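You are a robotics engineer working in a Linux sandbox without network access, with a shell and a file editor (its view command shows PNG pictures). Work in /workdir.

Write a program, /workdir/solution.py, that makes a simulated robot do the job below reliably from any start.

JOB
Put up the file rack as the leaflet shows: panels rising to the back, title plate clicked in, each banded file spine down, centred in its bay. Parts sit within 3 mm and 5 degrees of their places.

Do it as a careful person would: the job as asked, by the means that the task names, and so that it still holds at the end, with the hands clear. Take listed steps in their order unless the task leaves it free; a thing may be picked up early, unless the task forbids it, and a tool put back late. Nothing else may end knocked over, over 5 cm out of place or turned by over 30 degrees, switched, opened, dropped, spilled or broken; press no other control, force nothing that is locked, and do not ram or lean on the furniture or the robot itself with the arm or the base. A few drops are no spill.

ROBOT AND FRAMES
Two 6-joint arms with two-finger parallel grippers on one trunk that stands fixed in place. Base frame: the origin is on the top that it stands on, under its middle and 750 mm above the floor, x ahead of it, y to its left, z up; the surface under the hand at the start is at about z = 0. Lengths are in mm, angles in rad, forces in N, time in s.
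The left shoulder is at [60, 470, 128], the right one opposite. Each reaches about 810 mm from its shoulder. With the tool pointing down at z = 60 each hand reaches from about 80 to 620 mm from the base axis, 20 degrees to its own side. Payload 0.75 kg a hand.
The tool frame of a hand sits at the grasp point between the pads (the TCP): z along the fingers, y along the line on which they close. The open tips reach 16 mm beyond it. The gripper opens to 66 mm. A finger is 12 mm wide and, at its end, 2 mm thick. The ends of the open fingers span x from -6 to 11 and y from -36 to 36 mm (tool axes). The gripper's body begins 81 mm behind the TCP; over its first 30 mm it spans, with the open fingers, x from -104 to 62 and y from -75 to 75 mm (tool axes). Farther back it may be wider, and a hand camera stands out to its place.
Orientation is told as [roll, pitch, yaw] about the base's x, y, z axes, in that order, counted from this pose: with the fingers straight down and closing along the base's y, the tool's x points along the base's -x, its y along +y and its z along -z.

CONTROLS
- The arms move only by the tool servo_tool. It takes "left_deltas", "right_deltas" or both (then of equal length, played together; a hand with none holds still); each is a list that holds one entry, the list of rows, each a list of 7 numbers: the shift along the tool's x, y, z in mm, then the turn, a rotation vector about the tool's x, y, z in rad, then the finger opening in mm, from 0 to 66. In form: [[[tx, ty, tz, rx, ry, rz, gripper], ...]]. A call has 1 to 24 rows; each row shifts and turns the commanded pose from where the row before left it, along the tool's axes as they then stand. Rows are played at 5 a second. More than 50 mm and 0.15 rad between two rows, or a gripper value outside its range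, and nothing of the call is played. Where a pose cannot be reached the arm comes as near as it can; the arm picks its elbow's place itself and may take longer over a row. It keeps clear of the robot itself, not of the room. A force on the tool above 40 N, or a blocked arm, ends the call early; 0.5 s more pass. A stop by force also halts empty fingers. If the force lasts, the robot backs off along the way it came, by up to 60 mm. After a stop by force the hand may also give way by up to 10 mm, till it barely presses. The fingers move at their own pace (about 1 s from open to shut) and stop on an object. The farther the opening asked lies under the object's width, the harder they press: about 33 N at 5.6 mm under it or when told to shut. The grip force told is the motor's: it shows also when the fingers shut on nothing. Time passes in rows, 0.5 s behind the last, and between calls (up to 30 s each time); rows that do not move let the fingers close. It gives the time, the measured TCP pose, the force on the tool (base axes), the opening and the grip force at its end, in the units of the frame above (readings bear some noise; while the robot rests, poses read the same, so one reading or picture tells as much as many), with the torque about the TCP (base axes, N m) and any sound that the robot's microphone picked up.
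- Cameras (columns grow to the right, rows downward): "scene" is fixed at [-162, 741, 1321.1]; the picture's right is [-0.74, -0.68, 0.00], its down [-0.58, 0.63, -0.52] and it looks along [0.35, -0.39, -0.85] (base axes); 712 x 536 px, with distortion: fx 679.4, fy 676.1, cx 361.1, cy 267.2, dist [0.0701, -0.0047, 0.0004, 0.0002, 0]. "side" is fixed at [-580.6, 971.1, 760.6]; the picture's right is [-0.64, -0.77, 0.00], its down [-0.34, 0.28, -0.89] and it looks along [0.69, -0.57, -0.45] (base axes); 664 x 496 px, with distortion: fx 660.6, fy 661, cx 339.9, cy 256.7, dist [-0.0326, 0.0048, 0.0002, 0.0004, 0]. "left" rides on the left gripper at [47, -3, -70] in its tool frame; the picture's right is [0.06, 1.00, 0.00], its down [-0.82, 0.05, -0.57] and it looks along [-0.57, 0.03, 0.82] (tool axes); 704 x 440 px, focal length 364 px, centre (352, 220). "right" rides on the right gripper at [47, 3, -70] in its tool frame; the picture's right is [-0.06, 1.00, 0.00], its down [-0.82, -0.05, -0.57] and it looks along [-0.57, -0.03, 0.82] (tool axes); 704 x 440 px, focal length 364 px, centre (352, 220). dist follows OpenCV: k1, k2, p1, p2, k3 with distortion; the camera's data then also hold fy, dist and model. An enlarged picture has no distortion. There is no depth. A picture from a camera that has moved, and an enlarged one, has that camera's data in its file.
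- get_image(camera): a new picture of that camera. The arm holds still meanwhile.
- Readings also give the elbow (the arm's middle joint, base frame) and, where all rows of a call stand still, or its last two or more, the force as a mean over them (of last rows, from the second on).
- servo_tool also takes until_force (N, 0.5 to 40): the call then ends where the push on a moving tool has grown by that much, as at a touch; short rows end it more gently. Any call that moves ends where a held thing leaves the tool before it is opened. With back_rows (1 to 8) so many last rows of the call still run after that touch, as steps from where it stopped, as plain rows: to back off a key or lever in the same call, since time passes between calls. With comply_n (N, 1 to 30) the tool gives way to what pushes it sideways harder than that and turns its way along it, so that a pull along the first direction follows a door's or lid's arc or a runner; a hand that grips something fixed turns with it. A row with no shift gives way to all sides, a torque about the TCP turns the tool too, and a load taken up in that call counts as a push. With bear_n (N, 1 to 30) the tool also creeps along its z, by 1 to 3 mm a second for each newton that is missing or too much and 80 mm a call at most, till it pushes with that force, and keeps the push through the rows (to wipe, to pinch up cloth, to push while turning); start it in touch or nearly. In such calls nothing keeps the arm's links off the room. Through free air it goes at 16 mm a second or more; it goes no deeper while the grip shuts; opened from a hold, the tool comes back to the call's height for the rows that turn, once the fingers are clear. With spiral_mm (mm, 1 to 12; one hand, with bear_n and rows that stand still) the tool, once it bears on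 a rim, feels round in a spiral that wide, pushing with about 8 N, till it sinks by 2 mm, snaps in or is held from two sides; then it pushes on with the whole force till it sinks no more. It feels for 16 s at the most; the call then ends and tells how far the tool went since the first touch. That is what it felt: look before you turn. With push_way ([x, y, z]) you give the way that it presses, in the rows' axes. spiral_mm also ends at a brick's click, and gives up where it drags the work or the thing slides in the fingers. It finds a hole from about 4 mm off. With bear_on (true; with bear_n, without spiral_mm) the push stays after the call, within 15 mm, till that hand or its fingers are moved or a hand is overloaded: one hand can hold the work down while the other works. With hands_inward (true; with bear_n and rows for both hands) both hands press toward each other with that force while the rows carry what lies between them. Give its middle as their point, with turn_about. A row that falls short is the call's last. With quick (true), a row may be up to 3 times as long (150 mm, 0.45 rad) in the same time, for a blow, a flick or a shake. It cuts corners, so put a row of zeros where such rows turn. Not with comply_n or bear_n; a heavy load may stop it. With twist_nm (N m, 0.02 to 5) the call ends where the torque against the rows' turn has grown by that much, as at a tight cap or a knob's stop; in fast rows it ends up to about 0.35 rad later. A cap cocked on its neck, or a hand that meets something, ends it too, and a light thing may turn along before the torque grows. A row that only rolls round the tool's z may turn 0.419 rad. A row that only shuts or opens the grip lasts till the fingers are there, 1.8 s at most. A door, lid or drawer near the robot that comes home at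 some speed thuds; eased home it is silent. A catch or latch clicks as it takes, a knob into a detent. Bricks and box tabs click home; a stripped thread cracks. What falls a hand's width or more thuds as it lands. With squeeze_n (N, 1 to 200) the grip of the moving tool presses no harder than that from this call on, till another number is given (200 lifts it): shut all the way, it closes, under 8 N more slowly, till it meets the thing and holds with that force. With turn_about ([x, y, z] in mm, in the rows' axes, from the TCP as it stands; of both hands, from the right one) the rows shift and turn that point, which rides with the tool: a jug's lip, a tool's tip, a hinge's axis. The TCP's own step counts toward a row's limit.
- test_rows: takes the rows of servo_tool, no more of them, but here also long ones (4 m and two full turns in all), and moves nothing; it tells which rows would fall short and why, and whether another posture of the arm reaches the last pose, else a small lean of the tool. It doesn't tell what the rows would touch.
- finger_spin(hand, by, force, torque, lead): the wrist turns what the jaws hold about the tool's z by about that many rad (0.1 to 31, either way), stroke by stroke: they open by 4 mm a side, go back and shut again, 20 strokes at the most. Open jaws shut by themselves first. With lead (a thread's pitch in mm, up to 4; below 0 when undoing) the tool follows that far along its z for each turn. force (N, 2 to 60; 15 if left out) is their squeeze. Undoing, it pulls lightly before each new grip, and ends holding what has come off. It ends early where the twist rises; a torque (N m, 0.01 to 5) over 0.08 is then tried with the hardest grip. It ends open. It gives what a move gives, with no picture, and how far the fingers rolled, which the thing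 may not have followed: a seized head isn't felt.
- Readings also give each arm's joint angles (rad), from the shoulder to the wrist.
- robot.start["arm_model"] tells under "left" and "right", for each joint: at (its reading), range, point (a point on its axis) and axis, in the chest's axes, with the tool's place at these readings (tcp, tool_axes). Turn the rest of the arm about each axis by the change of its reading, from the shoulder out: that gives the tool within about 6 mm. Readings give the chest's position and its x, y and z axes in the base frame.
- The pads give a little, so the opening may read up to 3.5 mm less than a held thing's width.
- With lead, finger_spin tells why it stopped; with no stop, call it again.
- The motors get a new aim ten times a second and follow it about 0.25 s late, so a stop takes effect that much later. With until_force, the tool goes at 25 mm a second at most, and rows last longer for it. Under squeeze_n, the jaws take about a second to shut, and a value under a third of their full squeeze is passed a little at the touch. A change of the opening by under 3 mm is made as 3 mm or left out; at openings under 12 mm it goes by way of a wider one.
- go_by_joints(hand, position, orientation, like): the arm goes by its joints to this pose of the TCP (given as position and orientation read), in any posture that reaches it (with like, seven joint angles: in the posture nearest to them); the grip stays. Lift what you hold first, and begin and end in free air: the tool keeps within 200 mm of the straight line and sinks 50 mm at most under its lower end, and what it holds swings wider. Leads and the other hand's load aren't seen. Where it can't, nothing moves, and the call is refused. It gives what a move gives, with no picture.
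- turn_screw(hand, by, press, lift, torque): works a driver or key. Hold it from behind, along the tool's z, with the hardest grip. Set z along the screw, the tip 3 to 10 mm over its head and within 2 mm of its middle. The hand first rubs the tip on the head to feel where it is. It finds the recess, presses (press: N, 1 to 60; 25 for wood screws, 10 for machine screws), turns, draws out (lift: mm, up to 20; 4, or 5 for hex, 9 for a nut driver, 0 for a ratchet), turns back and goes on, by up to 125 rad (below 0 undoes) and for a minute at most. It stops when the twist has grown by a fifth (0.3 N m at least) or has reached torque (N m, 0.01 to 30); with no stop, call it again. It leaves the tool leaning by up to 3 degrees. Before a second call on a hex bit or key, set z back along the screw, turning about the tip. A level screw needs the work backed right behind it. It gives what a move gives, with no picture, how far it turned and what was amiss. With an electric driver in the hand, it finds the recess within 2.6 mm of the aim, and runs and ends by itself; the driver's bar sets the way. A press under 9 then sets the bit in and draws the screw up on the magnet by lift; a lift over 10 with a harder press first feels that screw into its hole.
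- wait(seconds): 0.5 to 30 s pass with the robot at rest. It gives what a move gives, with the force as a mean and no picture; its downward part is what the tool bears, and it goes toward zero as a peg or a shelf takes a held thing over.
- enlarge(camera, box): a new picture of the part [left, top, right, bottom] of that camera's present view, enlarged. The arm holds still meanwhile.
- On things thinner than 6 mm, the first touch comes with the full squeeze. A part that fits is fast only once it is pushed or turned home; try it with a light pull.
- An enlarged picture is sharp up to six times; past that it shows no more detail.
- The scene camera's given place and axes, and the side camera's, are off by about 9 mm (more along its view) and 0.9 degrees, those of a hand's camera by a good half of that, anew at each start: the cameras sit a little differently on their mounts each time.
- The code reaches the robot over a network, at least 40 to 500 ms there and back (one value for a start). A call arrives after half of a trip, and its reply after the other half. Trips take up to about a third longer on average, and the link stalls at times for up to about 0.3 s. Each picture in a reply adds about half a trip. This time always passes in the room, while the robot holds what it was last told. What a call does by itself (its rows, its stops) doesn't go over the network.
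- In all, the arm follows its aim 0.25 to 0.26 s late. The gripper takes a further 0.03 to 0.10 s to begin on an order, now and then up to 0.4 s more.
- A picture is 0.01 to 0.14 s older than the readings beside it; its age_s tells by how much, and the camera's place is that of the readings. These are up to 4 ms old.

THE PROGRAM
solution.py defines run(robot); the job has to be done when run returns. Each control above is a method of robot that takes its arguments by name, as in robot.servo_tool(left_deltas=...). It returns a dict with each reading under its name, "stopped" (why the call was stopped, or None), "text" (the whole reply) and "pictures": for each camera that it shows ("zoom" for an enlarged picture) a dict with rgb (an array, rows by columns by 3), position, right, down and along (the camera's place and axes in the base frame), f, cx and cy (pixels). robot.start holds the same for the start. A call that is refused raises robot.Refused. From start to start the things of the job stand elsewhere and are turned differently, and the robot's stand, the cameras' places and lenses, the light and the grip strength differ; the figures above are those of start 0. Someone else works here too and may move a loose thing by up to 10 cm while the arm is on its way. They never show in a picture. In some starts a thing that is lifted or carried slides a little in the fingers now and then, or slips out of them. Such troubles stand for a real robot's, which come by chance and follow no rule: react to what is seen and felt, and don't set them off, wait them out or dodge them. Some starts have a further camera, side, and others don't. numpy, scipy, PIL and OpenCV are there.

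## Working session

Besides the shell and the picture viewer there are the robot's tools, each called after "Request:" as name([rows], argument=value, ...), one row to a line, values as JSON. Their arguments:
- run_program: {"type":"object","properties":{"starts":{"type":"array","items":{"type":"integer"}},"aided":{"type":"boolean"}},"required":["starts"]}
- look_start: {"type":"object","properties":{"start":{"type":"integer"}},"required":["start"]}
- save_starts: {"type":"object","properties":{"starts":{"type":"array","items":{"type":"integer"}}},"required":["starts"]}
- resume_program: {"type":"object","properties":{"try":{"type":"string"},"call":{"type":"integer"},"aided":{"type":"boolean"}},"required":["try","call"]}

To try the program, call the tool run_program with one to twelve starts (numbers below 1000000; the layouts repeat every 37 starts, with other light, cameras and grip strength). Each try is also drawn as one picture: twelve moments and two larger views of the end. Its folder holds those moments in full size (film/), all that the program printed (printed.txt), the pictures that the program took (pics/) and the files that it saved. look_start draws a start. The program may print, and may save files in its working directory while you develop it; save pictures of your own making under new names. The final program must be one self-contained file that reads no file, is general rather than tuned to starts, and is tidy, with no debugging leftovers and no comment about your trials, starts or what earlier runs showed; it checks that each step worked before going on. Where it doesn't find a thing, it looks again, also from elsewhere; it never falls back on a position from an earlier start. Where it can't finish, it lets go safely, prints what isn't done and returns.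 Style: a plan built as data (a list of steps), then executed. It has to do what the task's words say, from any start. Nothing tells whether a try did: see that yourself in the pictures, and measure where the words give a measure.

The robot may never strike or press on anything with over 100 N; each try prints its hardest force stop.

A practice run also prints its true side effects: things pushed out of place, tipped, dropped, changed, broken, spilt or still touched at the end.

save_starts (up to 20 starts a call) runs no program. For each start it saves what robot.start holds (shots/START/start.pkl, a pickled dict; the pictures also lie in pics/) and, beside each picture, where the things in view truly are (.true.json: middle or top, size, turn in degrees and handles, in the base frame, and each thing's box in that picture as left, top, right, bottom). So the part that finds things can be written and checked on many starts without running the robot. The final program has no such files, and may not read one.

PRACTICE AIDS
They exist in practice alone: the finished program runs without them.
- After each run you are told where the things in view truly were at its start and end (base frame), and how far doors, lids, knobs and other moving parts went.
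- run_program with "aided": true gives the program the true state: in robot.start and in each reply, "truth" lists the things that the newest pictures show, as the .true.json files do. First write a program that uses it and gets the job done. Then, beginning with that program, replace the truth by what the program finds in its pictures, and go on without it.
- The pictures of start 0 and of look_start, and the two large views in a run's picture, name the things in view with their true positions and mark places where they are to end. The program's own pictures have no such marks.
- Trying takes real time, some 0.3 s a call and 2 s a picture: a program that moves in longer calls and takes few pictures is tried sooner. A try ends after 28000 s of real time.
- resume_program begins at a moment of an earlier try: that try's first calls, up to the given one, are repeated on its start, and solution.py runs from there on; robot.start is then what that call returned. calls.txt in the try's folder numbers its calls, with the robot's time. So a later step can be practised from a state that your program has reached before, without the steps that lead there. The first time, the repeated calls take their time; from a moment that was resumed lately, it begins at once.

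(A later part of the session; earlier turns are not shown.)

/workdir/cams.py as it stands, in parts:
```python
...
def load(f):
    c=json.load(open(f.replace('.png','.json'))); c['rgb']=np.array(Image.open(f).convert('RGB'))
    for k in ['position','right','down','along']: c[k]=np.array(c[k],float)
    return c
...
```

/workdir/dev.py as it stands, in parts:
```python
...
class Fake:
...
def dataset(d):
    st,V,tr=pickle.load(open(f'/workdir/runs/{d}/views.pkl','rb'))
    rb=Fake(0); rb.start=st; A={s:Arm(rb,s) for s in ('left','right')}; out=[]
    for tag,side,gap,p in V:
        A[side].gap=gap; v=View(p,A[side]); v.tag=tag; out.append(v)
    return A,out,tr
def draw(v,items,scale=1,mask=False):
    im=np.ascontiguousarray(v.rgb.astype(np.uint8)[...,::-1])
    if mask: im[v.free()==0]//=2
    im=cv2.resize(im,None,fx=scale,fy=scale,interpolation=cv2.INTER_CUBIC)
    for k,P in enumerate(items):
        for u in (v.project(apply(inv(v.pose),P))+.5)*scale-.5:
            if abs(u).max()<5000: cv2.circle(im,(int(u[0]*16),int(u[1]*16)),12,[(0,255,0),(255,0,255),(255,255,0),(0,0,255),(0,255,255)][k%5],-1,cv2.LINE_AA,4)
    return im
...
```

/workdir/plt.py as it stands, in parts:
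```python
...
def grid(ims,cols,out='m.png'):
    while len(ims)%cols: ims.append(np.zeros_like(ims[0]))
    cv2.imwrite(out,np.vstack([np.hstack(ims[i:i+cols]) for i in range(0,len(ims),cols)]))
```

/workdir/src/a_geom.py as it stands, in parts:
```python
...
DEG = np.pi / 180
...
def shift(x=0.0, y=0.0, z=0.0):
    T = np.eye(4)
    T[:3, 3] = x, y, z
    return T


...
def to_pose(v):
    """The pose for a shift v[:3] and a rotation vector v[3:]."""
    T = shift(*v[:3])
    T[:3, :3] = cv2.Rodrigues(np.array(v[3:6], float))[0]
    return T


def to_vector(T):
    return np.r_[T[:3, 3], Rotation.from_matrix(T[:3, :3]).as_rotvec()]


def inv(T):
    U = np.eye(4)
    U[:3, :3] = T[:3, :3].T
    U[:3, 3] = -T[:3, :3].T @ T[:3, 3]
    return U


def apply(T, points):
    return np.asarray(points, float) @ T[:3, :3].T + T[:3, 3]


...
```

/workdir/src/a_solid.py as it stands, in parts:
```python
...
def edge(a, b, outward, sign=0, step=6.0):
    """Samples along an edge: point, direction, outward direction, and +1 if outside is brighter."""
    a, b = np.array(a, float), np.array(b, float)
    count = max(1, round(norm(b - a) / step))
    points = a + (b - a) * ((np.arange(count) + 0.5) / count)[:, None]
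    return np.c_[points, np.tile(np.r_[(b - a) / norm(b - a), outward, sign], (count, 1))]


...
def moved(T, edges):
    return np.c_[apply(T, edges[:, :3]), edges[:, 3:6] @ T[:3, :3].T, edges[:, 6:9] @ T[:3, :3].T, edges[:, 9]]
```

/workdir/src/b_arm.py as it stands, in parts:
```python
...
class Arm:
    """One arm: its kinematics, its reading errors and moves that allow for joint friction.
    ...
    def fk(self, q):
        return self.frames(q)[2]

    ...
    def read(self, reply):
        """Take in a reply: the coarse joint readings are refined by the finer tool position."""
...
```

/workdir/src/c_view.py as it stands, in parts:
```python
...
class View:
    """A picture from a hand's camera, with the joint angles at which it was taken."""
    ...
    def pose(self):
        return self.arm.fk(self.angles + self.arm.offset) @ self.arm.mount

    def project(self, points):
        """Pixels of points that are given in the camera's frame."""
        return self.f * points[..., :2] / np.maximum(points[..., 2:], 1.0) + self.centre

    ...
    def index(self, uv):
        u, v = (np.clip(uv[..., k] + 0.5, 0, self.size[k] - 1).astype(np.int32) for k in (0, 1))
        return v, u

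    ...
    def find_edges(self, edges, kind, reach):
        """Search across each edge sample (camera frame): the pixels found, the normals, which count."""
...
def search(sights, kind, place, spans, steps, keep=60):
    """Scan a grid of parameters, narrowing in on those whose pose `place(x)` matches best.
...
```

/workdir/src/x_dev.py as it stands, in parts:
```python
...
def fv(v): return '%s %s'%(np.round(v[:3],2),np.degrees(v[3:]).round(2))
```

```bash
cd /workdir && cat src/c_view.py src/d_things.py src/x_dev.py dev.py t2.py e3.py
```

```text
# ---------------------------------------------------------------- pictures

def camera_pose(picture):
    U, _, V = np.linalg.svd(np.c_[picture["right"], picture["down"], picture["along"]])
    T = shift(*picture["position"])
    T[:3, :3] = U @ V
    return T


def sample(image, uv):
    """Image values at a two-dimensional array of pixels."""
    uv = np.clip(uv, -1e4, 1e4).astype(np.float32)
    return cv2.remap(image, uv[..., 0], uv[..., 1], cv2.INTER_LINEAR, borderMode=cv2.BORDER_REPLICATE)


def shades(rgb):
    """Colours on a scale that does not depend on the strength of the light."""
    return np.log(rgb + 18)


def tint(rgb):
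    """High where the colour is strong, low on white and grey."""
    rgb = cv2.GaussianBlur(rgb, (0, 0), 0.7)
    return -np.log((rgb.min(2, keepdims=True) + 25) / (rgb.max(2, keepdims=True) + 35) ** 0.6)


class View:
    """A picture from a hand's camera, with the joint angles at which it was taken."""

    def __init__(self, picture, arm, others=()):
        self.rgb = np.asarray(picture["rgb"], np.float32)
        self.f, self.centre = picture["f"], np.array([picture["cx"], picture["cy"]]) - 0.5
        self.size = np.array(self.rgb.shape[1::-1])
        self.arm, self.gap, self.others = arm, round(arm.gap), list(others)
        self.angles = arm.ik(camera_pose(picture) @ inv(arm.told_mount))
        self.images, self.maps = {}, {}

    @property
    def pose(self):
        return self.arm.fk(self.angles + self.arm.offset) @ self.arm.mount

    def project(self, points):
        """Pixels of points that are given in the camera's frame."""
        return self.f * points[..., :2] / np.maximum(points[..., 2:], 1.0) + self.centre

    def image(self, kind):
        if kind not in self.images:
            self.images[kind] = kind(self.rgb)
        return self.images[kind]

    def free(self):
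        """The pixels that the hand's own fingers leave free."""
        if "free" not in self.images:
            mask = np.zeros(self.size[::-1], np.uint8)
            mask[3:-3, 3:-3] = 1
            for finger in fingers(self.gap):
                points = apply(inv(self.arm.mount), finger.points)
                hull = cv2.convexHull(self.project(points[points[:, 2] > 15]).astype(np.int32))
                cv2.fillConvexPoly(mask, hull, 0)
                cv2.polylines(mask, [hull], True, 0, int(0.09 * self.f))
            self.images["free"] = mask
        return self.images["free"]

    def index(self, uv):
        u, v = (np.clip(uv[..., k] + 0.5, 0, self.size[k] - 1).astype(np.int32) for k in (0, 1))
        return v, u

    def sees(self, points, solids):
        """Which points of the room are in the picture and not behind one of the (pose, solid) pairs."""
        camera = self.pose
        seen = self.free()[self.index(self.project(apply(inv(camera), points)))] > 0
        for pose, solid in [*solids, *self.others]:
            seen &= ~solid.hides(apply(inv(pose), points), apply(inv(pose), camera[:3, 3]))
        return seen

    def edge_maps(self, kind, spread):
        """How clearly an edge lies within `spread` pixels: 16 ways of growing brighter, then 8 of any change."""
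        if (kind, 0) not in self.maps:
            image = cv2.GaussianBlur(self.image(kind), (0, 0), 1.1).reshape(*self.rgb.shape[:2], -1)
            gy, gx = np.gradient(image, axis=(0, 1))
            mx, my, xx, xy, yy = (g.mean(2) for g in (gx, gy, gx * gx, gx * gy, gy * gy))
            maps = []
            for k in range(24):
                c, s = np.float32([np.cos(k * np.pi / 8), np.sin(k * np.pi / 8)])
                across = np.sqrt(abs(c * c * xx + 2 * c * s * xy + s * s * yy)) if k > 15 else c * mx + s * my
                r = np.maximum(across - 2 * np.sqrt(abs(s * s * xx - 2 * c * s * xy + c * c * yy)) - 0.003, 0)
                step = round(1.3 * float(s)), round(1.3 * float(c))
                crest = (across >= np.roll(across, step, (0, 1))) & (across >= np.roll(across, np.negative(step), (0, 1)))
                maps.append((255 * crest * r / (r + 0.008)).astype(np.uint8))
            self.maps[kind, 0] = maps
        if (kind, spread) not in self.maps:
            disc = cv2.getStructuringElement(cv2.MORPH_ELLIPSE, (2 * spread + 1,) * 2)
            maps = np.array([cv2.GaussianBlur(cv2.dilate(m, disc), (0, 0), 0.3 + 0.4 * spread)
                             for m in self.maps[kind, 0]])
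            maps[:, self.free() == 0] = 40 + 12 * min(spread, 5)
            self.maps[kind, spread] = maps
        return self.maps[kind, spread]

    def scores(self, edges, kind, poses, tolerance):
        """How well the edge samples match the picture at each of many poses, from 0 to 1."""
        poses = (inv(self.pose) @ poses).astype(np.float32)
        points, along, outward = (np.einsum("nij,mj->nmi", poses[:, :3, :3], edges[:, k:k + 3].astype(np.float32),
                                            optimize=True) for k in (0, 3, 6))
        points += poses[:, None, :3, 3]
        normal = np.cross(points, along)
        normal *= np.sign((normal * outward).sum(-1, keepdims=True))
        way = np.round(np.arctan2(normal[..., 1], normal[..., 0]) * 8 / np.pi).astype(int)
        way = np.where(edges[:, 9] != 0, (way + 8 * (edges[:, 9] < 0)) % 16, 16 + way % 8)
        spread = int(np.clip(round(tolerance * self.f / max(np.median(points[..., 2]), 150)), 1, 14))
        return self.edge_maps(kind, spread)[(way, *self.index(self.project(points)))].mean(1) / 255

    def find_edges(self, edges, kind, reach):
        """Search across each edge sample (camera frame): the pixels found, the normals, which count."""
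        uv = self.project(edges[:, :3])
        normal = np.cross(edges[:, :3], edges[:, 3:6])
        normal = normal[:, :2] * np.sign((normal * edges[:, 6:9]).sum(1, keepdims=True) + 1e-9)
        normal /= norm(normal, axis=1, keepdims=True) + 1e-9
        s = np.arange(-np.ceil(reach) - 3, np.ceil(reach) + 3.01, 0.5)
        line, along = uv[:, None] + normal[:, None] * s[:, None], normal[:, None, ::-1] * [-1, 1]
        profile = np.mean([sample(self.image(kind), line + k * along) for k in (-2, -1, 0, 1, 2)], axis=0)
        profile = np.exp(profile.reshape(len(uv), len(s), -1))
        slope = 2 * gaussian_filter1d(profile / profile.mean(1, keepdims=True), 1.6, axis=1, order=1)
        strength = np.where(edges[:, 9:] != 0, edges[:, 9:] * slope.mean(2), np.sqrt((slope ** 2).mean(2)))
        crest = (strength >= np.roll(strength, 1, 1)) & (strength >= np.roll(strength, -1, 1)) & (strength > 0.008)
        worth = (crest * np.sqrt(abs(strength)) * np.exp(-(s / reach) ** 2))[:, 6:-6]
        i, best = np.arange(len(uv)), 6 + worth.argmax(1)
        before, peak, after = strength[i, best - 1], strength[i, best], strength[i, best + 1]
        found = s[best] + 0.25 * np.clip((before - after) / np.minimum(before - 2 * peak + after, -1e-9), -1, 1)
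        return uv + normal * found[:, None], normal, worth.max(1) > 0


def search(sights, kind, place, spans, steps, keep=60):
    """Scan a grid of parameters, narrowing in on those whose pose `place(x)` matches best.

    A sight is a view with the edge samples to look for. Gives parameters and scores, best first.
    """
    steps = np.array(steps, float)
    found = np.array(list(product(*(np.arange(-round(span / step), round(span / step) + 1) * step
                                    for span, step in zip(spans, steps)))))
    around = np.array(list(product((-1, 0, 1), repeat=len(steps))))
    while True:
        thin = max(1, int(max(len(edges) for _, edges in sights) * len(found) / 2e6))
        score = np.concatenate([np.mean([view.scores(edges[::thin], kind, place(part), 0.6 * steps[0])
                                         for view, edges in sights], axis=0)
                                for part in np.array_split(found, len(found) // 8000 + 1)])
        order = np.argsort(-score)
        if steps[0] <= 1:
            return found[order], score[order]
        steps /= 2
        best = found[order[:keep * (4 if steps[0] > 2 else 1)]]
        found = np.unique((best[:, None] + around * steps).reshape(-1, len(steps)).round(6), axis=0)


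def fit(sights, kind, poses, spreads, reaches=(4, 3, 2, 1.5)):
    """Adjust parameters until the edge samples lie on the pictures' edges.

    `poses(x)` gives, for each sight, the samples' frame as seen from the camera; `spreads` tells
    how far each parameter may be from zero. Gives them, and for each sight the share that fits.
    """
    x, spreads = np.zeros(len(spreads)), np.array(spreads, float)
    for reach in reaches:
        now, nudged = poses(x), [poses(x + d) for d in np.diag(1e-4 * spreads)]
        rows, shares = [], []
        for k, (view, edges) in enumerate(sights):
            here = moved(now[k], edges)
            scale = max(1.0, 0.6 * view.f / np.median(here[:, 2]))
            found, normal, good = view.find_edges(here, kind, reach * scale)
            errors = np.array([((view.project(apply(P[k], edges[:, :3])) - found) * normal).sum(1) / scale
                               for P in [now, *nudged]])
            rows.append(np.c_[errors[0], 1e4 * (errors[1:] - errors[0]).T,
                              np.full(len(edges), min(1.0, 60 / len(edges)))][good])
            shares.append(np.mean(good & (abs(errors[0]) < 1.0)))
        rows = np.vstack(rows)
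        error, J, step = rows[:, 0], rows[:, 1:-1], np.zeros(len(x))
        for _ in range(5):
            weight = rows[:, -1] / (1 + ((error + J @ step) / (0.3 * reach)) ** 2) ** 2 / 0.6 ** 2
            step = -np.linalg.solve((J.T * weight) @ J + np.eye(len(x)), (J.T * weight) @ error + x / spreads)
        x += step * spreads
    return x, np.array(shares)


# ---------------------------------------------------------------- the things of the job

BASE_TOP, TENON = 28.0, 20.0
SLOTS = (100.0, 60.0, 20.0, -20.0, -60.0)
TITLE_SLOT = -104.5


class Thing:
    """A rigid thing. Upright parts have x along their length and the origin under their middle."""

    def __init__(self, name, solids, edges, kind=shades, length=0.0, height=0.0, thickness=0.0):
        self.name, self.solids, self.edges, self.kind = name, solids, edges, kind
        self.length, self.height, self.thickness = length, height, thickness
        self.pose = None


def make_base():
    edges = [rectangle(x, BASE_TOP, 3.8, 60.8, 1) for x in SLOTS]
    edges += [rectangle(TITLE_SLOT, BASE_TOP, 3.9, 35.9, 1), rectangle(0, BASE_TOP, 120, 120, 0, 8)]
    return Thing("base", [box((-120, 120), (-120, 120), (0, BASE_TOP))], np.vstack(edges))


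def plate_edges(outline, thickness, step):
    """The edges of both faces of a plate whose outline (x, z) runs anticlockwise."""
    edges = []
    for (x0, z0), (x1, z1) in zip(outline, outline[1:] + outline[:1]):
        for y in (-thickness / 2, thickness / 2):
            edges.append(edge((x0, y, z0), (x1, y, z1), (z1 - z0, np.sign(y), x0 - x1), 0, step))
    return np.vstack(edges)


def make_panel(height, radius=25.0):
    arc = [(75 - radius + radius * np.cos(a), height - radius + radius * np.sin(a))
           for a in np.linspace(0, np.pi / 2, 7)]
    half = [(60, 0), (60, TENON), (75, TENON), *arc]
    outline = half + [(-x, z) for x, z in half[::-1]]
    solids = [Solid([(x, y, z) for x, z in outline[2:-2] for y in (-3, 3)]), box((-60, 60), (-3, 3), (0, TENON + 1))]
    return Thing(f"panel {height} mm high", solids, plate_edges(outline, 6, 6), shades, 150, height, 6)


def make_title():
    outline = [(35, 0), (35, 34), (-35, 34), (-35, 0)]
    ends = [edge((x, -3, 34), (x, 3, 34), (x, 0, 0), 0, 2) for x in (-35, 35)]
    return Thing("title plate", [box((-35, 35), (-3, 3), (0, 34))], np.vstack([plate_edges(outline, 6, 4), *ends]),
                 shades, 70, 34, 6)


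def make_file(colour):
    outline = [(180, 0), (180, 235), (-180, 235), (-180, 0)]
    return Thing(f"{colour} file", [box((-180, 180), (-9, 9), (0, 235))], plate_edges(outline, 18, 9),
                 shades, 360, 235, 18)


def on_desk(centre):
    """Poses for rows of (dx, dy, yaw): `centre` shifted, and turned about its own upright."""
    def place(rows):
        poses = np.tile(np.eye(4), (len(rows), 1, 1))
        poses[:, :3, :3] = Rotation.from_rotvec(rows[:, 2:3] * [0, 0, 1]).as_matrix() @ centre[:3, :3]
        poses[:, :3, 3] = centre[:3, 3] + rows[:, :3] * [1, 1, 0]
        return poses
    return place

# ---- development helpers
import pickle
np.set_printoptions(precision=2,suppress=True,linewidth=200)
class Rec:
    def __init__(s,robot): s._r=robot; s.start=robot.start; s.Refused=robot.Refused; s.log=[]; s.truth={}; s._t(robot.start); s.n=0
    def _t(s,r):
        for t in r.get('truth',[]): s.truth[t['name']]=t
    def __getattr__(s,name):
        def f(**k):
            r=getattr(s._r,name)(**k); s._t(r); s.n+=1
            s.log.append(dict(n=s.n,name=name,args=k,r={a:b for a,b in r.items() if a!='pictures'}))
            ex=[l for l in r['text'].split('\n') if not l.startswith(('left_','right_','time','chest','left joints','right joints','taken','stops so far')) and 'f, cx' not in l]
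            if ex and name!='test_rows': print('   #%d'%s.n,ex)
            return r
        return f
    def save(s): pickle.dump(s.log,open('log.pkl','wb'))
    def tr(s,*names):
        for n,t in s.truth.items():
            if any(n.startswith(x) for x in names): print('   TRUE',n,t['centre'],t.get('yaw'),t.get('tilt'),t.get('foot_top_z'))
    def T(s,name):
        t=[t for n,t in s.truth.items() if n.startswith(name)][0]; return flat_pose(*t['centre'][:2],(t['yaw']+90)*DEG)
def fmt(T):
    return '%s %s'%(T[:3,3].round(1),np.degrees(Rotation.from_matrix(T[:3,:3]@DOWN[:3,:3]).as_euler('xyz')).round(1))
def fv(v): return '%s %s'%(np.round(v[:3],2),np.degrees(v[3:]).round(2))
import glob,pickle,json,os
src=''.join(open(f).read() for f in sorted(glob.glob('/workdir/src/[a-x]*.py')))
exec(compile(src,'src','exec'))
class Fake:
    Refused=RuntimeError
    def __init__(s,n): s.start=pickle.load(open(f'/workdir/shots/{n}/start.pkl','rb'))
import time
def dataset(d):
    st,V,tr=pickle.load(open(f'/workdir/runs/{d}/views.pkl','rb'))
    rb=Fake(0); rb.start=st; A={s:Arm(rb,s) for s in ('left','right')}; out=[]
    for tag,side,gap,p in V:
        A[side].gap=gap; v=View(p,A[side]); v.tag=tag; out.append(v)
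    return A,out,tr
def draw(v,items,scale=1,mask=False):
    im=np.ascontiguousarray(v.rgb.astype(np.uint8)[...,::-1])
    if mask: im[v.free()==0]//=2
    im=cv2.resize(im,None,fx=scale,fy=scale,interpolation=cv2.INTER_CUBIC)
    for k,P in enumerate(items):
        for u in (v.project(apply(inv(v.pose),P))+.5)*scale-.5:
            if abs(u).max()<5000: cv2.circle(im,(int(u[0]*16),int(u[1]*16)),12,[(0,255,0),(255,0,255),(255,255,0),(0,0,255),(0,255,255)][k%5],-1,cv2.LINE_AA,4)
    return im
from plt import grid
from dev import *
out=pickle.load(open('pnp.pkl','rb')); base=make_base()
for d,Z in out.items():
    A,V,tr=dataset(d); c=tr['slotted rack base']['centre']
    Z=[z for z in Z if z[1]>.7]
    sp=np.r_[np.tile(np.r_[np.array([1.5,1.,1.,3,2,3])*DEG,5,5,5,[.6*DEG]*3],2),100,100,1]
    def setx(x):
        for k,a in enumerate(A.values()): a.offset=x[12*k:12*k+6]; a.mount=a.told_mount@to_pose(x[12*k+6:12*k+12])
        return flat_pose(c[0]+x[24],c[1]+x[25],x[26])
    def res(x):
        B=setx(x*sp); o=[x]
        for i,sh,P,e in Z:
            p=e[::max(1,len(e)//20),:3]; o.append((V[i].project(apply(inv(V[i].pose)@B,p))-V[i].project(apply(P,p))).ravel()/.6)
        return np.concatenate(o)
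    r=least_squares(res,np.zeros(27),loss='soft_l1'); x0=r.x*sp
    def poses(x):
        B=setx(x0+x); return [inv(V[z[0]].pose)@B for z in Z]
    dx,sh=fit([(V[z[0]],z[3]) for z in Z],shades,poses,sp,(4,3,2,1.5,1.5)); x=x0+dx; B=setx(x)
    print(d,'base err',x0[24:26],x[24:26],round(x[26]/DEG-tr['slotted rack base']['yaw']-90,2),sh,'pnp',np.array([z[1] for z in Z]))
    for k,a in enumerate(A.values()): print('   ',a.offset/DEG,fv(x[12*k+6:12*k+12]))
    top=B@shift(z=28); E=[]
    for i,_,P,e in Z:
        y,s=fit([(V[i],e)],shades,lambda x:[inv(V[i].pose)@top@to_pose(x)@shift(z=-28)],[10,10,15,.06,.06,.06],(2,2,1.5)); E.append(y)
    E=np.array(E); print('    res',E[:,:3].std(0),E[:,3:].std(0)/DEG)
    if d=='011_start20': print(E/[1,1,1,DEG,DEG,DEG])
def vantage(a,eye,t,yaw):
    sg=1 if a.side=='left' else -1
    for s in np.arange(0,1.01,.05):
        for dy in (0,20,-20):
            T=a.gaze(np.add(eye,s*np.subtract((170,sg*330,400),eye)),t,(yaw+dy)*DEG)
            if a.reaches(T,.08): return T
def run(robot):
    rb=Rec(robot); B=rb.T('slotted'); y=B[1,3]; V=[]
    L,R=Arm(rb,'left'),Arm(rb,'right')
    def shot(a,tag):
        V.append((tag,a.side,a.gap,rb.get_image(camera=a.side)['pictures'][a.side]))
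    def see(a,tag,eye,t,yaw):
        T=vantage(a,eye,t,yaw); a.go(T,straight=False); shot(a,tag); E.append(a.miss(T))
    E=[]
    try:
        for a in (L,R):
            p=a.pose[:3,3]
            if p[2]<300: a.go(a.pose@shift(z=p[2]-310))
        R.go(tool_pose((260,-400,360),0,-10*DEG),straight=False)
        for yy in (580,480,380,280): see(L,'panels',(190,yy,390),(320,yy,100),0)
        for yy in (200,60): see(L,'find',(210,yy+40,390),(320,yy,28),0)
        for d,yaw in (((-130,-30,380),35),((-60,90,390),70),((-190,60,380),-50),((-10,170,380),-90)): see(L,'base',np.add((320,y,0),d),(320,y,28),yaw)
        L.go(tool_pose((260,400,330),0,0),straight=False)
        for yy in (-380,-280,-180,-80): see(R,'files',(110,yy,440),(330,yy+10,220),0)
        for d,yaw in (((-190,-120,380),-10),((-130,-150,390),40),((-20,-170,390),100),((-220,-60,380),60),((-60,-130,390),20)): see(R,'base',np.add((320,y,0),d),(320,y,28),yaw)
    except Trouble as t: print(t)
    print(np.round(E,1)); print(L.sag*1e3,L.drag*1e3,R.sag*1e3,R.drag*1e3)
    pickle.dump((robot.start,V,rb.truth),open('views.pkl','wb'))
```

View /workdir/start0/pics/000_scene.png

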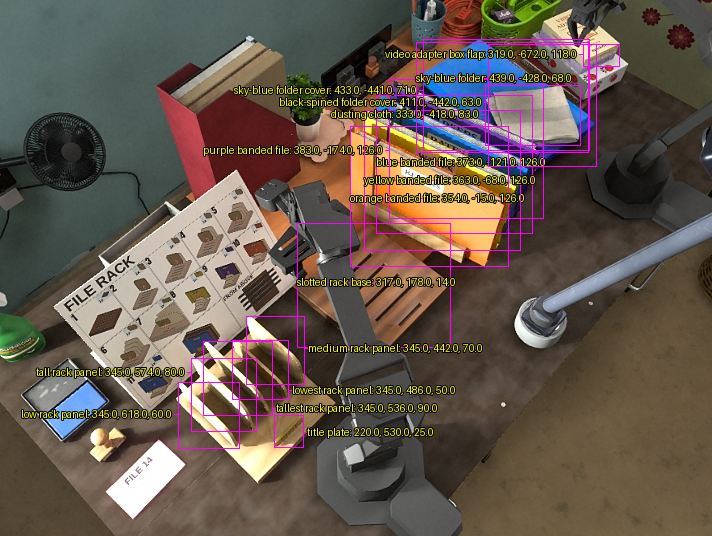

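View /workdir/start0/pics/000_left.png

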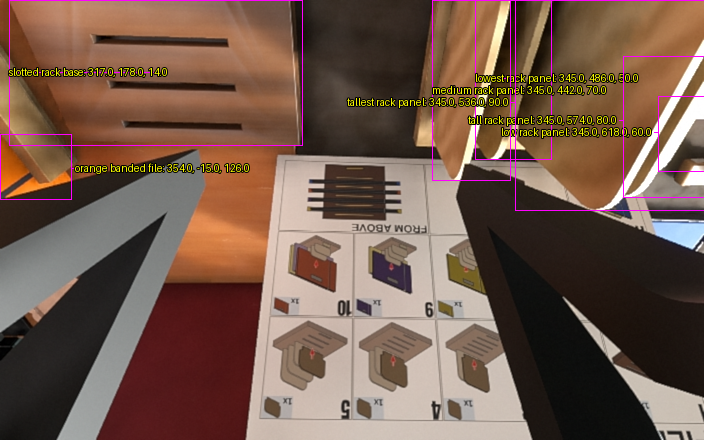

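```bash
cd /workdir && cat plt.py mont.py && ls shots/0 shots/0/pics && python3 -c "
import json,glob
f=glob.glob('shots/0/pics/*scene*.true.json')[0]
for t in json.load(open(f)): print(t)
" | cut -c1-330
```

```text
import numpy as np, cv2
COL=[(200,0,0),(0,0,220),(0,150,0),(0,150,200),(150,0,150),(0,0,0)]
def panel(series,title='',W=300,H=220,line=False):
    im=np.full((H,W,3),255,np.uint8)
    X=np.concatenate([s[0] for s in series]);Y=np.concatenate([s[1] for s in series])
    x0,x1,y0,y1=X.min(),X.max()+1e-9,Y.min(),Y.max()+1e-9
    P=lambda x,y:(int(10+(x-x0)/(x1-x0)*(W-20)),int(H-10-(y-y0)/(y1-y0)*(H-35)))
    cv2.line(im,P(x0,0),P(x1,0),(200,)*3);cv2.line(im,P(0,y0),P(0,y1),(200,)*3)
    for k,(x,y) in enumerate(series):
        for i in range(len(x)):
            cv2.circle(im,P(x[i],y[i]),2,COL[k%6],-1)
            if line and i: cv2.line(im,P(x[i-1],y[i-1]),P(x[i],y[i]),COL[k%6])
    cv2.putText(im,'%s x%.3g..%.3g y%.3g..%.3g'%(title,x0,x1,y0,y1),(3,14),0,.4,(0,0,0));cv2.rectangle(im,(0,0),(W-1,H-1),(0,0,0))
    return im
def grid(ims,cols,out='m.png'):
    while len(ims)%cols: ims.append(np.zeros_like(ims[0]))
    cv2.imwrite(out,np.vstack([np.hstack(ims[i:i+cols]) for i in range(0,len(ims),cols)]))
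import sys
from PIL import Image, ImageDraw
def mont(files,out,cols=3,w=660,labels=None):
    ims=[Image.open(f).convert('RGB') for f in files]
    ims=[i.resize((w,int(i.height*w/i.width)),Image.LANCZOS) for i in ims]
    h=max(i.height for i in ims); rows=(len(ims)+cols-1)//cols
    M=Image.new('RGB',(w*cols,h*rows))
    for k,i in enumerate(ims):
        ImageDraw.Draw(i).text((3,3),labels[k] if labels else files[k][-32:],fill=(255,255,0))
        M.paste(i,((k%cols)*w,(k//cols)*h))
    M.save(out)
if __name__=='__main__':
    mont(sys.argv[4:],sys.argv[1],int(sys.argv[2]),int(sys.argv[3]))
shots/0:
pics
start.pkl

shots/0/pics:
000_left.json
000_left.png
000_left.true.json
000_right.json
000_right.png
000_right.true.json
000_scene.json
000_scene.png
000_scene.true.json
000_side.json
000_side.png
000_side.true.json
time_s
things
```

```bash
cd /workdir && cat > t.py <<'E'
from dev import *
ims=[]
for d in ('011_start20','011_start1'):
    A,V,tr=dataset(d)
    for side in A:
        m=np.mean([np.log(v.rgb+18) for v in V if v.arm is A[side]],0); m=np.exp(m)-18
        m=np.clip(255*(m/255)**.6*1.2,0,255).astype(np.uint8)[...,::-1].copy()
        for x in range(0,704,50): cv2.line(m,(x,0),(x,6 if x%100 else 14),(0,0,255))
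        for y in range(0,440,50): cv2.line(m,(0,y),(6 if y%100 else 14,y),(0,0,255))
        ims.append(m)
grid(ims,2)
E
python3 t.py
```

```text
(no output)
```

View /workdir/m.png

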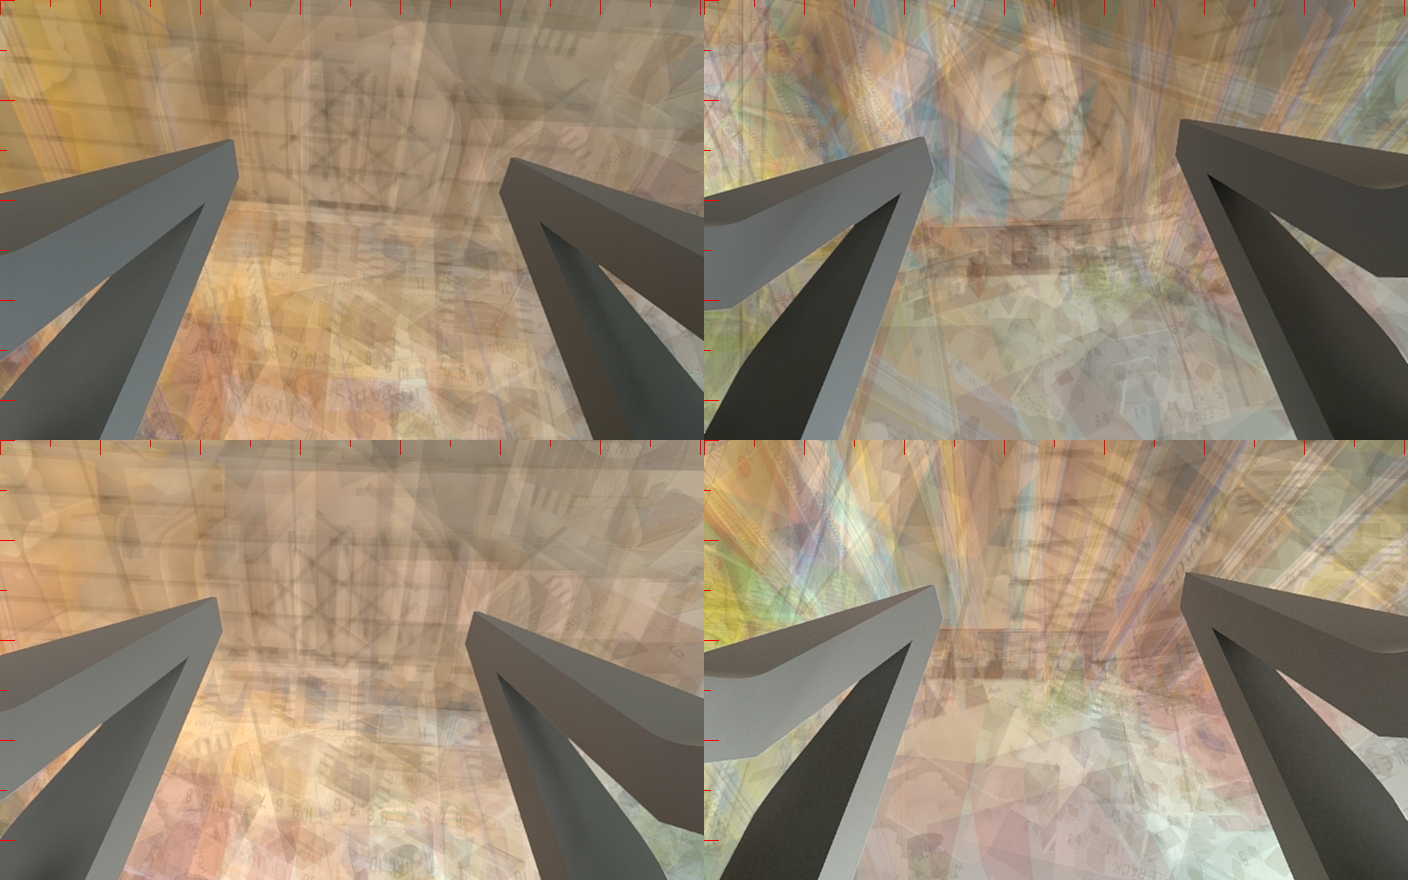

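```bash
cd /workdir && cat > t3.py <<'E'
from dev import *
import copy
M=[]
for d in ('011_start20','011_start26','011_start32','011_start1','011_start23'):
    A,V,tr=dataset(d)
    for side in A:
        vs=[v for v in V if v.arm is A[side]]; v=copy.copy(vs[0]); v.images={}; v.maps={}
        v.rgb=(np.exp(np.mean([np.log(w.rgb+18) for w in vs],0))-18).astype(np.float32); v.images['free']=np.ones((440,704),np.uint8); M.append(v)
S=[]
for s in sorted(map(int,os.listdir('shots'))):
    rb=Fake(s)
    for side in ('left','right'):
        a=Arm(rb,side); v=View(rb.start['pictures'][side],a); v.images['free']=np.ones((440,704),np.uint8); S.append(v)
print(len(S),sorted(set(v.gap for v in S)), sorted(set(round(v.f) for v in S)), fv(to_vector(S[0].arm.told_mount)),fv(to_vector(S[2].arm.told_mount)))
v=M[0]
def bp(u,y):
    T=v.arm.told_mount; d=T[:3,:3]@np.r_[(np.array(u)-v.centre)/v.f,1]; return T[:3,3]+d*(y-T[1,3])/d[1]
Lp=[(233,140),(238,176),(137,440),(205,203),(0,345),(100,440),(229,139),(0,193)]
Rp=[(511,158),(500,193),(595,440),(540,222),(704,357),(640,440),(516,157),(704,208)]
for l,r in zip(Lp,Rp): print(bp(l,-33),bp(r,33))
pickle.dump((M,S),open('fing.pkl','wb')) if 0 else None
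E
python3 t3.py
```

```text
74 [66] [364] [ 47.17  -3.83 -70.76] [-28.09 -26.42  83.63] [ 46.51  -3.33 -70.84] [-28.05 -26.46  83.63]
[  4.32 -33.    24.57] [15.11 33.   -0.93]
[ -7.1  -33.    24.73] [ 6.78 33.   -1.38]
[-17.76 -33.   -43.72] [ -3.36  33.   -48.28]
[  0.1  -33.    -1.36] [ 11.2   33.   -18.64]
[ 16.01 -33.   -50.32] [ 17.82  33.   -50.09]
[ -7.6  -33.   -48.15] [  4.14  33.   -51.55]
[  5.98 -33.    21.31] [16.23 33.   -2.8 ]
[ 27.8  -33.   -42.94] [ 29.12  33.   -41.27]
```

```bash
cd /workdir && sed -i '/^v=M\[0\]/,$d' t3.py && cat >> t3.py <<'E'
# theta: P1(x,z) P2(x,z) P3x A(x,z) P4x P5x  L1a(x,y) L1b(x,y)
th=np.array([10,12,0,12,-10.5,5.6,-10,17,-2, 11,33.5,32,40.])
def model(t,h=33):
    E=[]
    for s in (-1,1):
        P=lambda x,z,y=0:(x,s*(h+y),z)
        E+=[edge(P(t[0],t[1]),P(t[2],t[3]),(0,0,1),0,1)[:0] if 0 else seg(P(t[0],t[1]),P(t[2],t[3]),8,.15,.85),
            seg(P(t[2],t[3]),P(t[4],-44),20,.05,1),seg(P(t[5],t[6]),P(t[7],-44),14,.15,1),seg(P(t[5],t[6]),P(t[8],-44),14,.15,1),
            seg(P(t[9],10,t[10]-33),P(t[11],-35,t[12]-33),20,0,1)]
    return np.vstack(E)
def seg(a,b,n,s0,s1):
    a,b=np.array(a,float),np.array(b,float); u=(b-a)/norm(b-a)
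    return np.c_[a+(b-a)*np.linspace(s0,s1,n)[:,None],np.tile(np.r_[u,np.cross(u,[0,1,.1]),0],(n,1))]
sp=np.r_[3,3,3,[.35*DEG]*3]
def locate(v,E):
    v.arm.mount=v.arm.told_mount; tool=v.arm.fk(v.angles)
    def place(r):
        P=np.tile(np.eye(4),(len(r),1,1)); P[:,:3,3]=-r; return tool@P
    x,s=search([(v,E)],shades,place,(12,12,12),(2,2,2),20); return np.r_[x[0],0,0,0],s[0]
cam=lambda v,m: inv(shift(*m[:3])@v.arm.told_mount@to_pose(np.r_[0,0,0,m[3:]]))
def joint(V,ms,th,reaches):
    for reach in reaches:
        E=model(th); H=np.eye(13)*1e-3; g=np.zeros(13); keep=[]; sh=[]
        for v,m in zip(V,ms):
            f,n,good=v.find_edges(moved(cam(v,m),E),shades,reach)
            good&=(f>3).all(1)&(f<v.size-4).all(1)
            r=lambda m,t:((v.project(apply(cam(v,m),model(t)[:,:3]))-f)*n).sum(1)
            e=r(m,th); Jm=np.array([(r(m+d,th)-e)*1e3 for d in np.diag(sp*1e-3)]).T; Jt=np.array([(r(m,th+d)-e)*1e3 for d in np.eye(13)*1e-3]).T
            w=good/(1+(e/(.4*reach))**2)**2/.5**2; sh.append(np.mean(abs(e[good])<.5))
            Hm=(Jm.T*w)@Jm+np.eye(6); gm=(Jm.T*w)@e+m/sp; B=(Jm.T*w)@Jt; Hi=np.linalg.inv(Hm)
            H+=(Jt.T*w)@Jt-B.T@Hi@B; g+=(Jt.T*w)@e-B.T@Hi@gm; keep.append((Hi,gm,B))
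        dt=-np.linalg.solve(H+np.eye(13)*.05,g); th=th+dt; ms=[m-sp*(Hi@(gm+B@dt)) for m,(Hi,gm,B) in zip(ms,keep)]
    print('th',th,'share',np.percentile(sh,[0,10,50,90]),'sd',np.sqrt(np.diag(np.linalg.inv(Hi)**0*Hi))*sp/[1,1,1,DEG,DEG,DEG]); return ms,th,np.array(sh)
ms=[locate(v,model(th)) for v in M]; print([round(s,2) for _,s in ms]); ms=[m for m,_ in ms]
ms,th,sh=joint(M,ms,th,(14,12,10,8,6,5,4,3,2,2,2))
grid([cv2.resize(draw(v,[apply(v.pose@cam(v,m),model(th)[:,:3])]),None,fx=.7,fy=.7) for v,m in zip(M[:4],ms)],2)
pickle.dump(th,open('th.pkl','wb'))
E
time python3 t3.py
```

```text
74 [66] [364] [ 47.17  -3.83 -70.76] [-28.09 -26.42  83.63] [ 46.51  -3.33 -70.84] [-28.05 -26.46  83.63]
[np.float64(0.32), np.float64(0.36), np.float64(0.29), np.float64(0.35), np.float64(0.37), np.float64(0.36), np.float64(0.35), np.float64(0.39), np.float64(0.27), np.float64(0.33)]
th [ 10.    17.16  -1.65  17.36 -12.18   4.33  -4.2   15.23  -3.43  10.59  33.78  32.23  42.77] share [0.55 0.61 0.69 0.75] sd [0.05 0.08 0.07 0.07 0.06 0.03]
real	0m3.374s
user	0m4.030s
sys	0m0.680s
```

View /workdir/m.png

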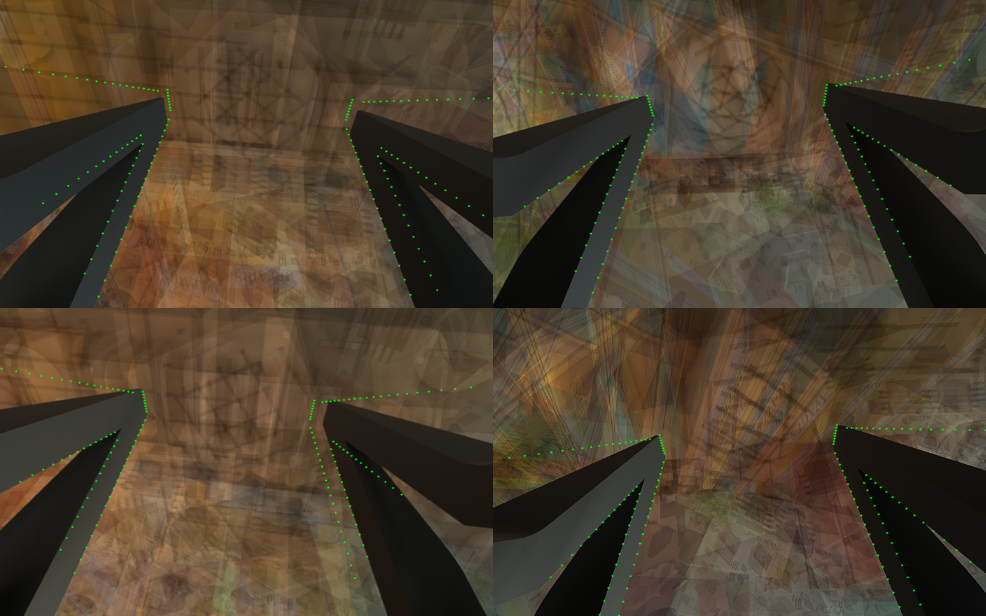

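```bash
cd /workdir && python3 - <<'E'
s=open('t3.py').read()
i=s.index('ms=[locate')
s=s[:i]+'''
Lp=[(233,140),(238,176),(137,440),(205,203),(0,345),(100,440),(229,139),(0,193)]
Rp=[(511,158),(500,193),(595,440),(540,222),(704,357),(640,440),(516,157),(704,208)]
v=M[0]
def res(x):
    t,m=x[:13],x[13:]*sp; E=model(t); U=v.project(apply(cam(v,m),E[:,:3])); o=[x[13:],[(t[10]-34)/1,(t[12]-42)/5]]
    for k,Q in enumerate((Lp,Rp)):
        u=U[k*76:]; i=0
        for n,(a,b) in zip((8,20,14,14,20),((0,1),(1,2),(3,4),(3,5),(6,7))):
            d=np.subtract(Q[b],Q[a]); nn=np.array([-d[1],d[0]])/norm(d); o.append((u[[i,i+n-1]]-Q[a])@nn); i+=n
        s=2*k-1; o.append((v.project(apply(cam(v,m),[(t[0],33*s,t[1])]))[0]-Q[0]))
    return np.concatenate(o)
r=least_squares(res,np.r_[th,np.zeros(6)]); th=r.x[:13]; print(th,r.x[13:],r.cost)
ms=[locate(v,model(th)) for v in M]; print(np.array([s for _,s in ms])); ms=[m for m,_ in ms]
ms,th,sh=joint(M,ms,th,(10,8,6,5,4,3,2,2,2))
ms2=[locate(v,model(th))[0] for v in S]
ms2,th2,sh=joint(M+S,ms+ms2,th,(8,6,5,4,3,2,2,2))
ms2=np.array(ms2); ok=sh>.6; print(ok.sum(),fv(ms2[ok].mean(0)),fv(ms2[ok].std(0)))
for m in ms2[:10]: print(fv(m))
grid([cv2.resize(draw(v,[apply(v.pose@cam(v,m),model(th2)[:,:3])]),None,fx=.7,fy=.7) for v,m in zip(M[:4],ms2)],2)
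pickle.dump(th2,open('th.pkl','wb'))
'''
open('t3.py','w').write(s)
E
time python3 t3.py
```

```text
74 [66] [364] [ 47.17  -3.83 -70.76] [-28.09 -26.42  83.63] [ 46.51  -3.33 -70.84] [-28.05 -26.46  83.63]
[ 10.74  -7.39   1.27  -7.7   -5.59   6.71 -28.26  10.91   3.69   5.14  33.87  20.87  32.01] [-0.   -1.13 -5.48 -0.22 -2.28 -1.99] 33.32401990155469
[0.32 0.27 0.29 0.3  0.29 0.31 0.3  0.39 0.28 0.38]
th [ 10.71   0.78  -2.02   0.23 -10.11   3.74 -20.12  10.07  -1.05   3.92  36.92  19.92  32.92] share [0.44 0.44 0.63 0.71] sd [0.05 0.1  0.07 0.06 0.07 0.03]
th [ 10.39   8.33  -1.13   8.48 -10.34   4.75 -12.55  13.33  -1.49   7.56  36.95  23.49  32.99] share [0.35 0.46 0.63 0.85] sd [0.05 0.14 0.08 0.07 0.08 0.06]
51 [ 0.34 -0.51 -0.69] [ 0.06 -0.27  0.  ] [4.29 2.61 6.64] [0.7  0.66 0.37]
[-1.86 -2.85 -1.03] [-0.14 -1.11 -0.65]
[3.31 3.16 8.88] [0.26 0.47 0.39]
[2.41 7.2  7.88] [-0.74 -0.6   1.16]
[ 7.22 -2.42  2.37] [ 0.7   0.11 -0.07]
[-3.76 -3.65  2.93] [-0.04  1.04 -0.93]
[0.67 3.53 5.16] [ 0.19 -0.42 -0.25]
[ 8.13  2.23 21.78] [ 0.52 -0.14 -0.24]
[ 3.61 -0.64 15.42] [-0.69  0.3  -0.46]
[-3.7  -3.68 11.25] [-0.04 -1.75  0.06]
[-4.47 -2.72  3.61] [-1.15 -0.34 -0.14]
real	0m21.190s
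user	0m28.249s
sys	0m2.740s
```

View /workdir/m.png

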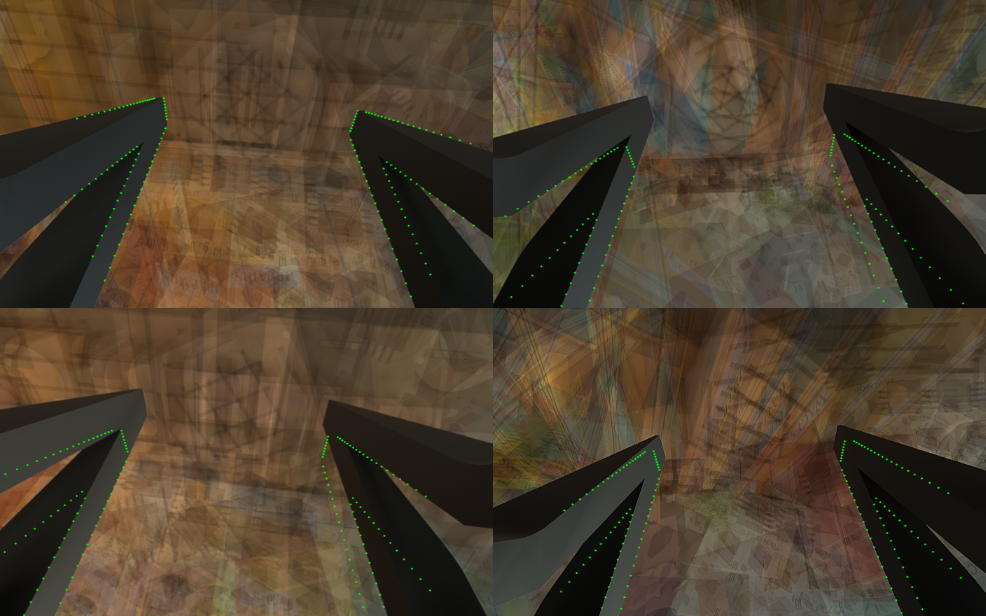

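```bash
cd /workdir && python3 - <<'E'
s=open('t3.py').read()
s=s.replace("o=[x[13:],[(t[10]-34)/1,(t[12]-42)/5]]","o=[x[13:]*.3,[(t[10]-34)/1,(t[12]-42)/5,(t[1]-16)*5,(t[3]-16)*5,(t[0]+t[2])*2]]")
s=s.replace("print(th,r.x[13:],r.cost)","print(th,r.x[13:],r.cost,r.fun)")
s=s.replace("th=np.array([10,12,0,12,-10.5,5.6,-10,17,-2, 11,33.5,32,40.])","th=np.array([5,16,-5,16,-14,1,-6,13,-6, 7,33.5,24,40.])")
open('t3.py','w').write(s)
E
time python3 t3.py
```

```text
74 [66] [364] [ 47.17  -3.83 -70.76] [-28.09 -26.42  83.63] [ 46.51  -3.33 -70.84] [-28.05 -26.46  83.63]
[  4.57  15.68  -4.56  15.81 -16.53   0.47  -5.75  10.06  -7.29   6.64  34.18  22.31  29.75] [-2.29 -0.46  1.74  2.19 -5.94 -1.58] 143.04703639784486 [-0.69 -0.14  0.52  0.66 -1.78 -0.47  0.18 -2.45 -1.59 -0.95  0.02 -2.1  -2.25 -1.21  5.31 -0.47 -9.29  0.38  5.41 -0.47  0.56  2.17  0.61  0.58  0.91 -0.92  4.19 -0.54 -8.43  0.42  4.3  -0.46  0.55
 -0.22 -1.01]
[0.32 0.49 0.36 0.4  0.58 0.35 0.4  0.53 0.35 0.34]
th [  4.57  15.8   -1.72  16.02 -12.28   4.19  -5.29  14.43  -3.46   9.89  36.01  26.08  31.34] share [0.5  0.51 0.66 0.8 ] sd [0.04 0.09 0.06 0.05 0.06 0.03]
th [  4.59  16.32  -1.93  16.36 -12.27   4.13  -4.98  14.61  -3.52   9.38  37.41  25.56  32.97] share [0.34 0.47 0.71 0.83] sd [0.05 0.09 0.07 0.05 0.05 0.03]
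62 [-0.4  -0.12 -0.25] [ 0.15 -0.11  0.02] [3.22 2.17 4.99] [0.73 0.49 0.27]
[ 2.77 -5.85 -0.89] [-0.72 -1.45  0.64]
[-4.92  1.01 -4.32] [-0.25  0.19  0.43]
[-3.56 -0.31 -4.03] [-0.66  1.35 -0.64]
[ 4.78 -2.49  1.02] [ 0.87  0.12 -0.11]
[-0.79  1.11  1.84] [-0.34 -0.02  0.4 ]
[ 4.51  1.33 -4.78] [ 1.29  0.69 -0.01]
[2.14 2.48 1.59] [ 1.   -0.14  0.04]
[-1.53 -1.26 -2.61] [-0.74  0.82 -0.14]
[ 3.03 -8.09  5.08] [-0.88 -0.26  1.93]
[-4.94 -2.71 11.61] [-1.32 -0.33 -0.14]
real	0m20.850s
user	0m27.948s
sys	0m2.673s
```

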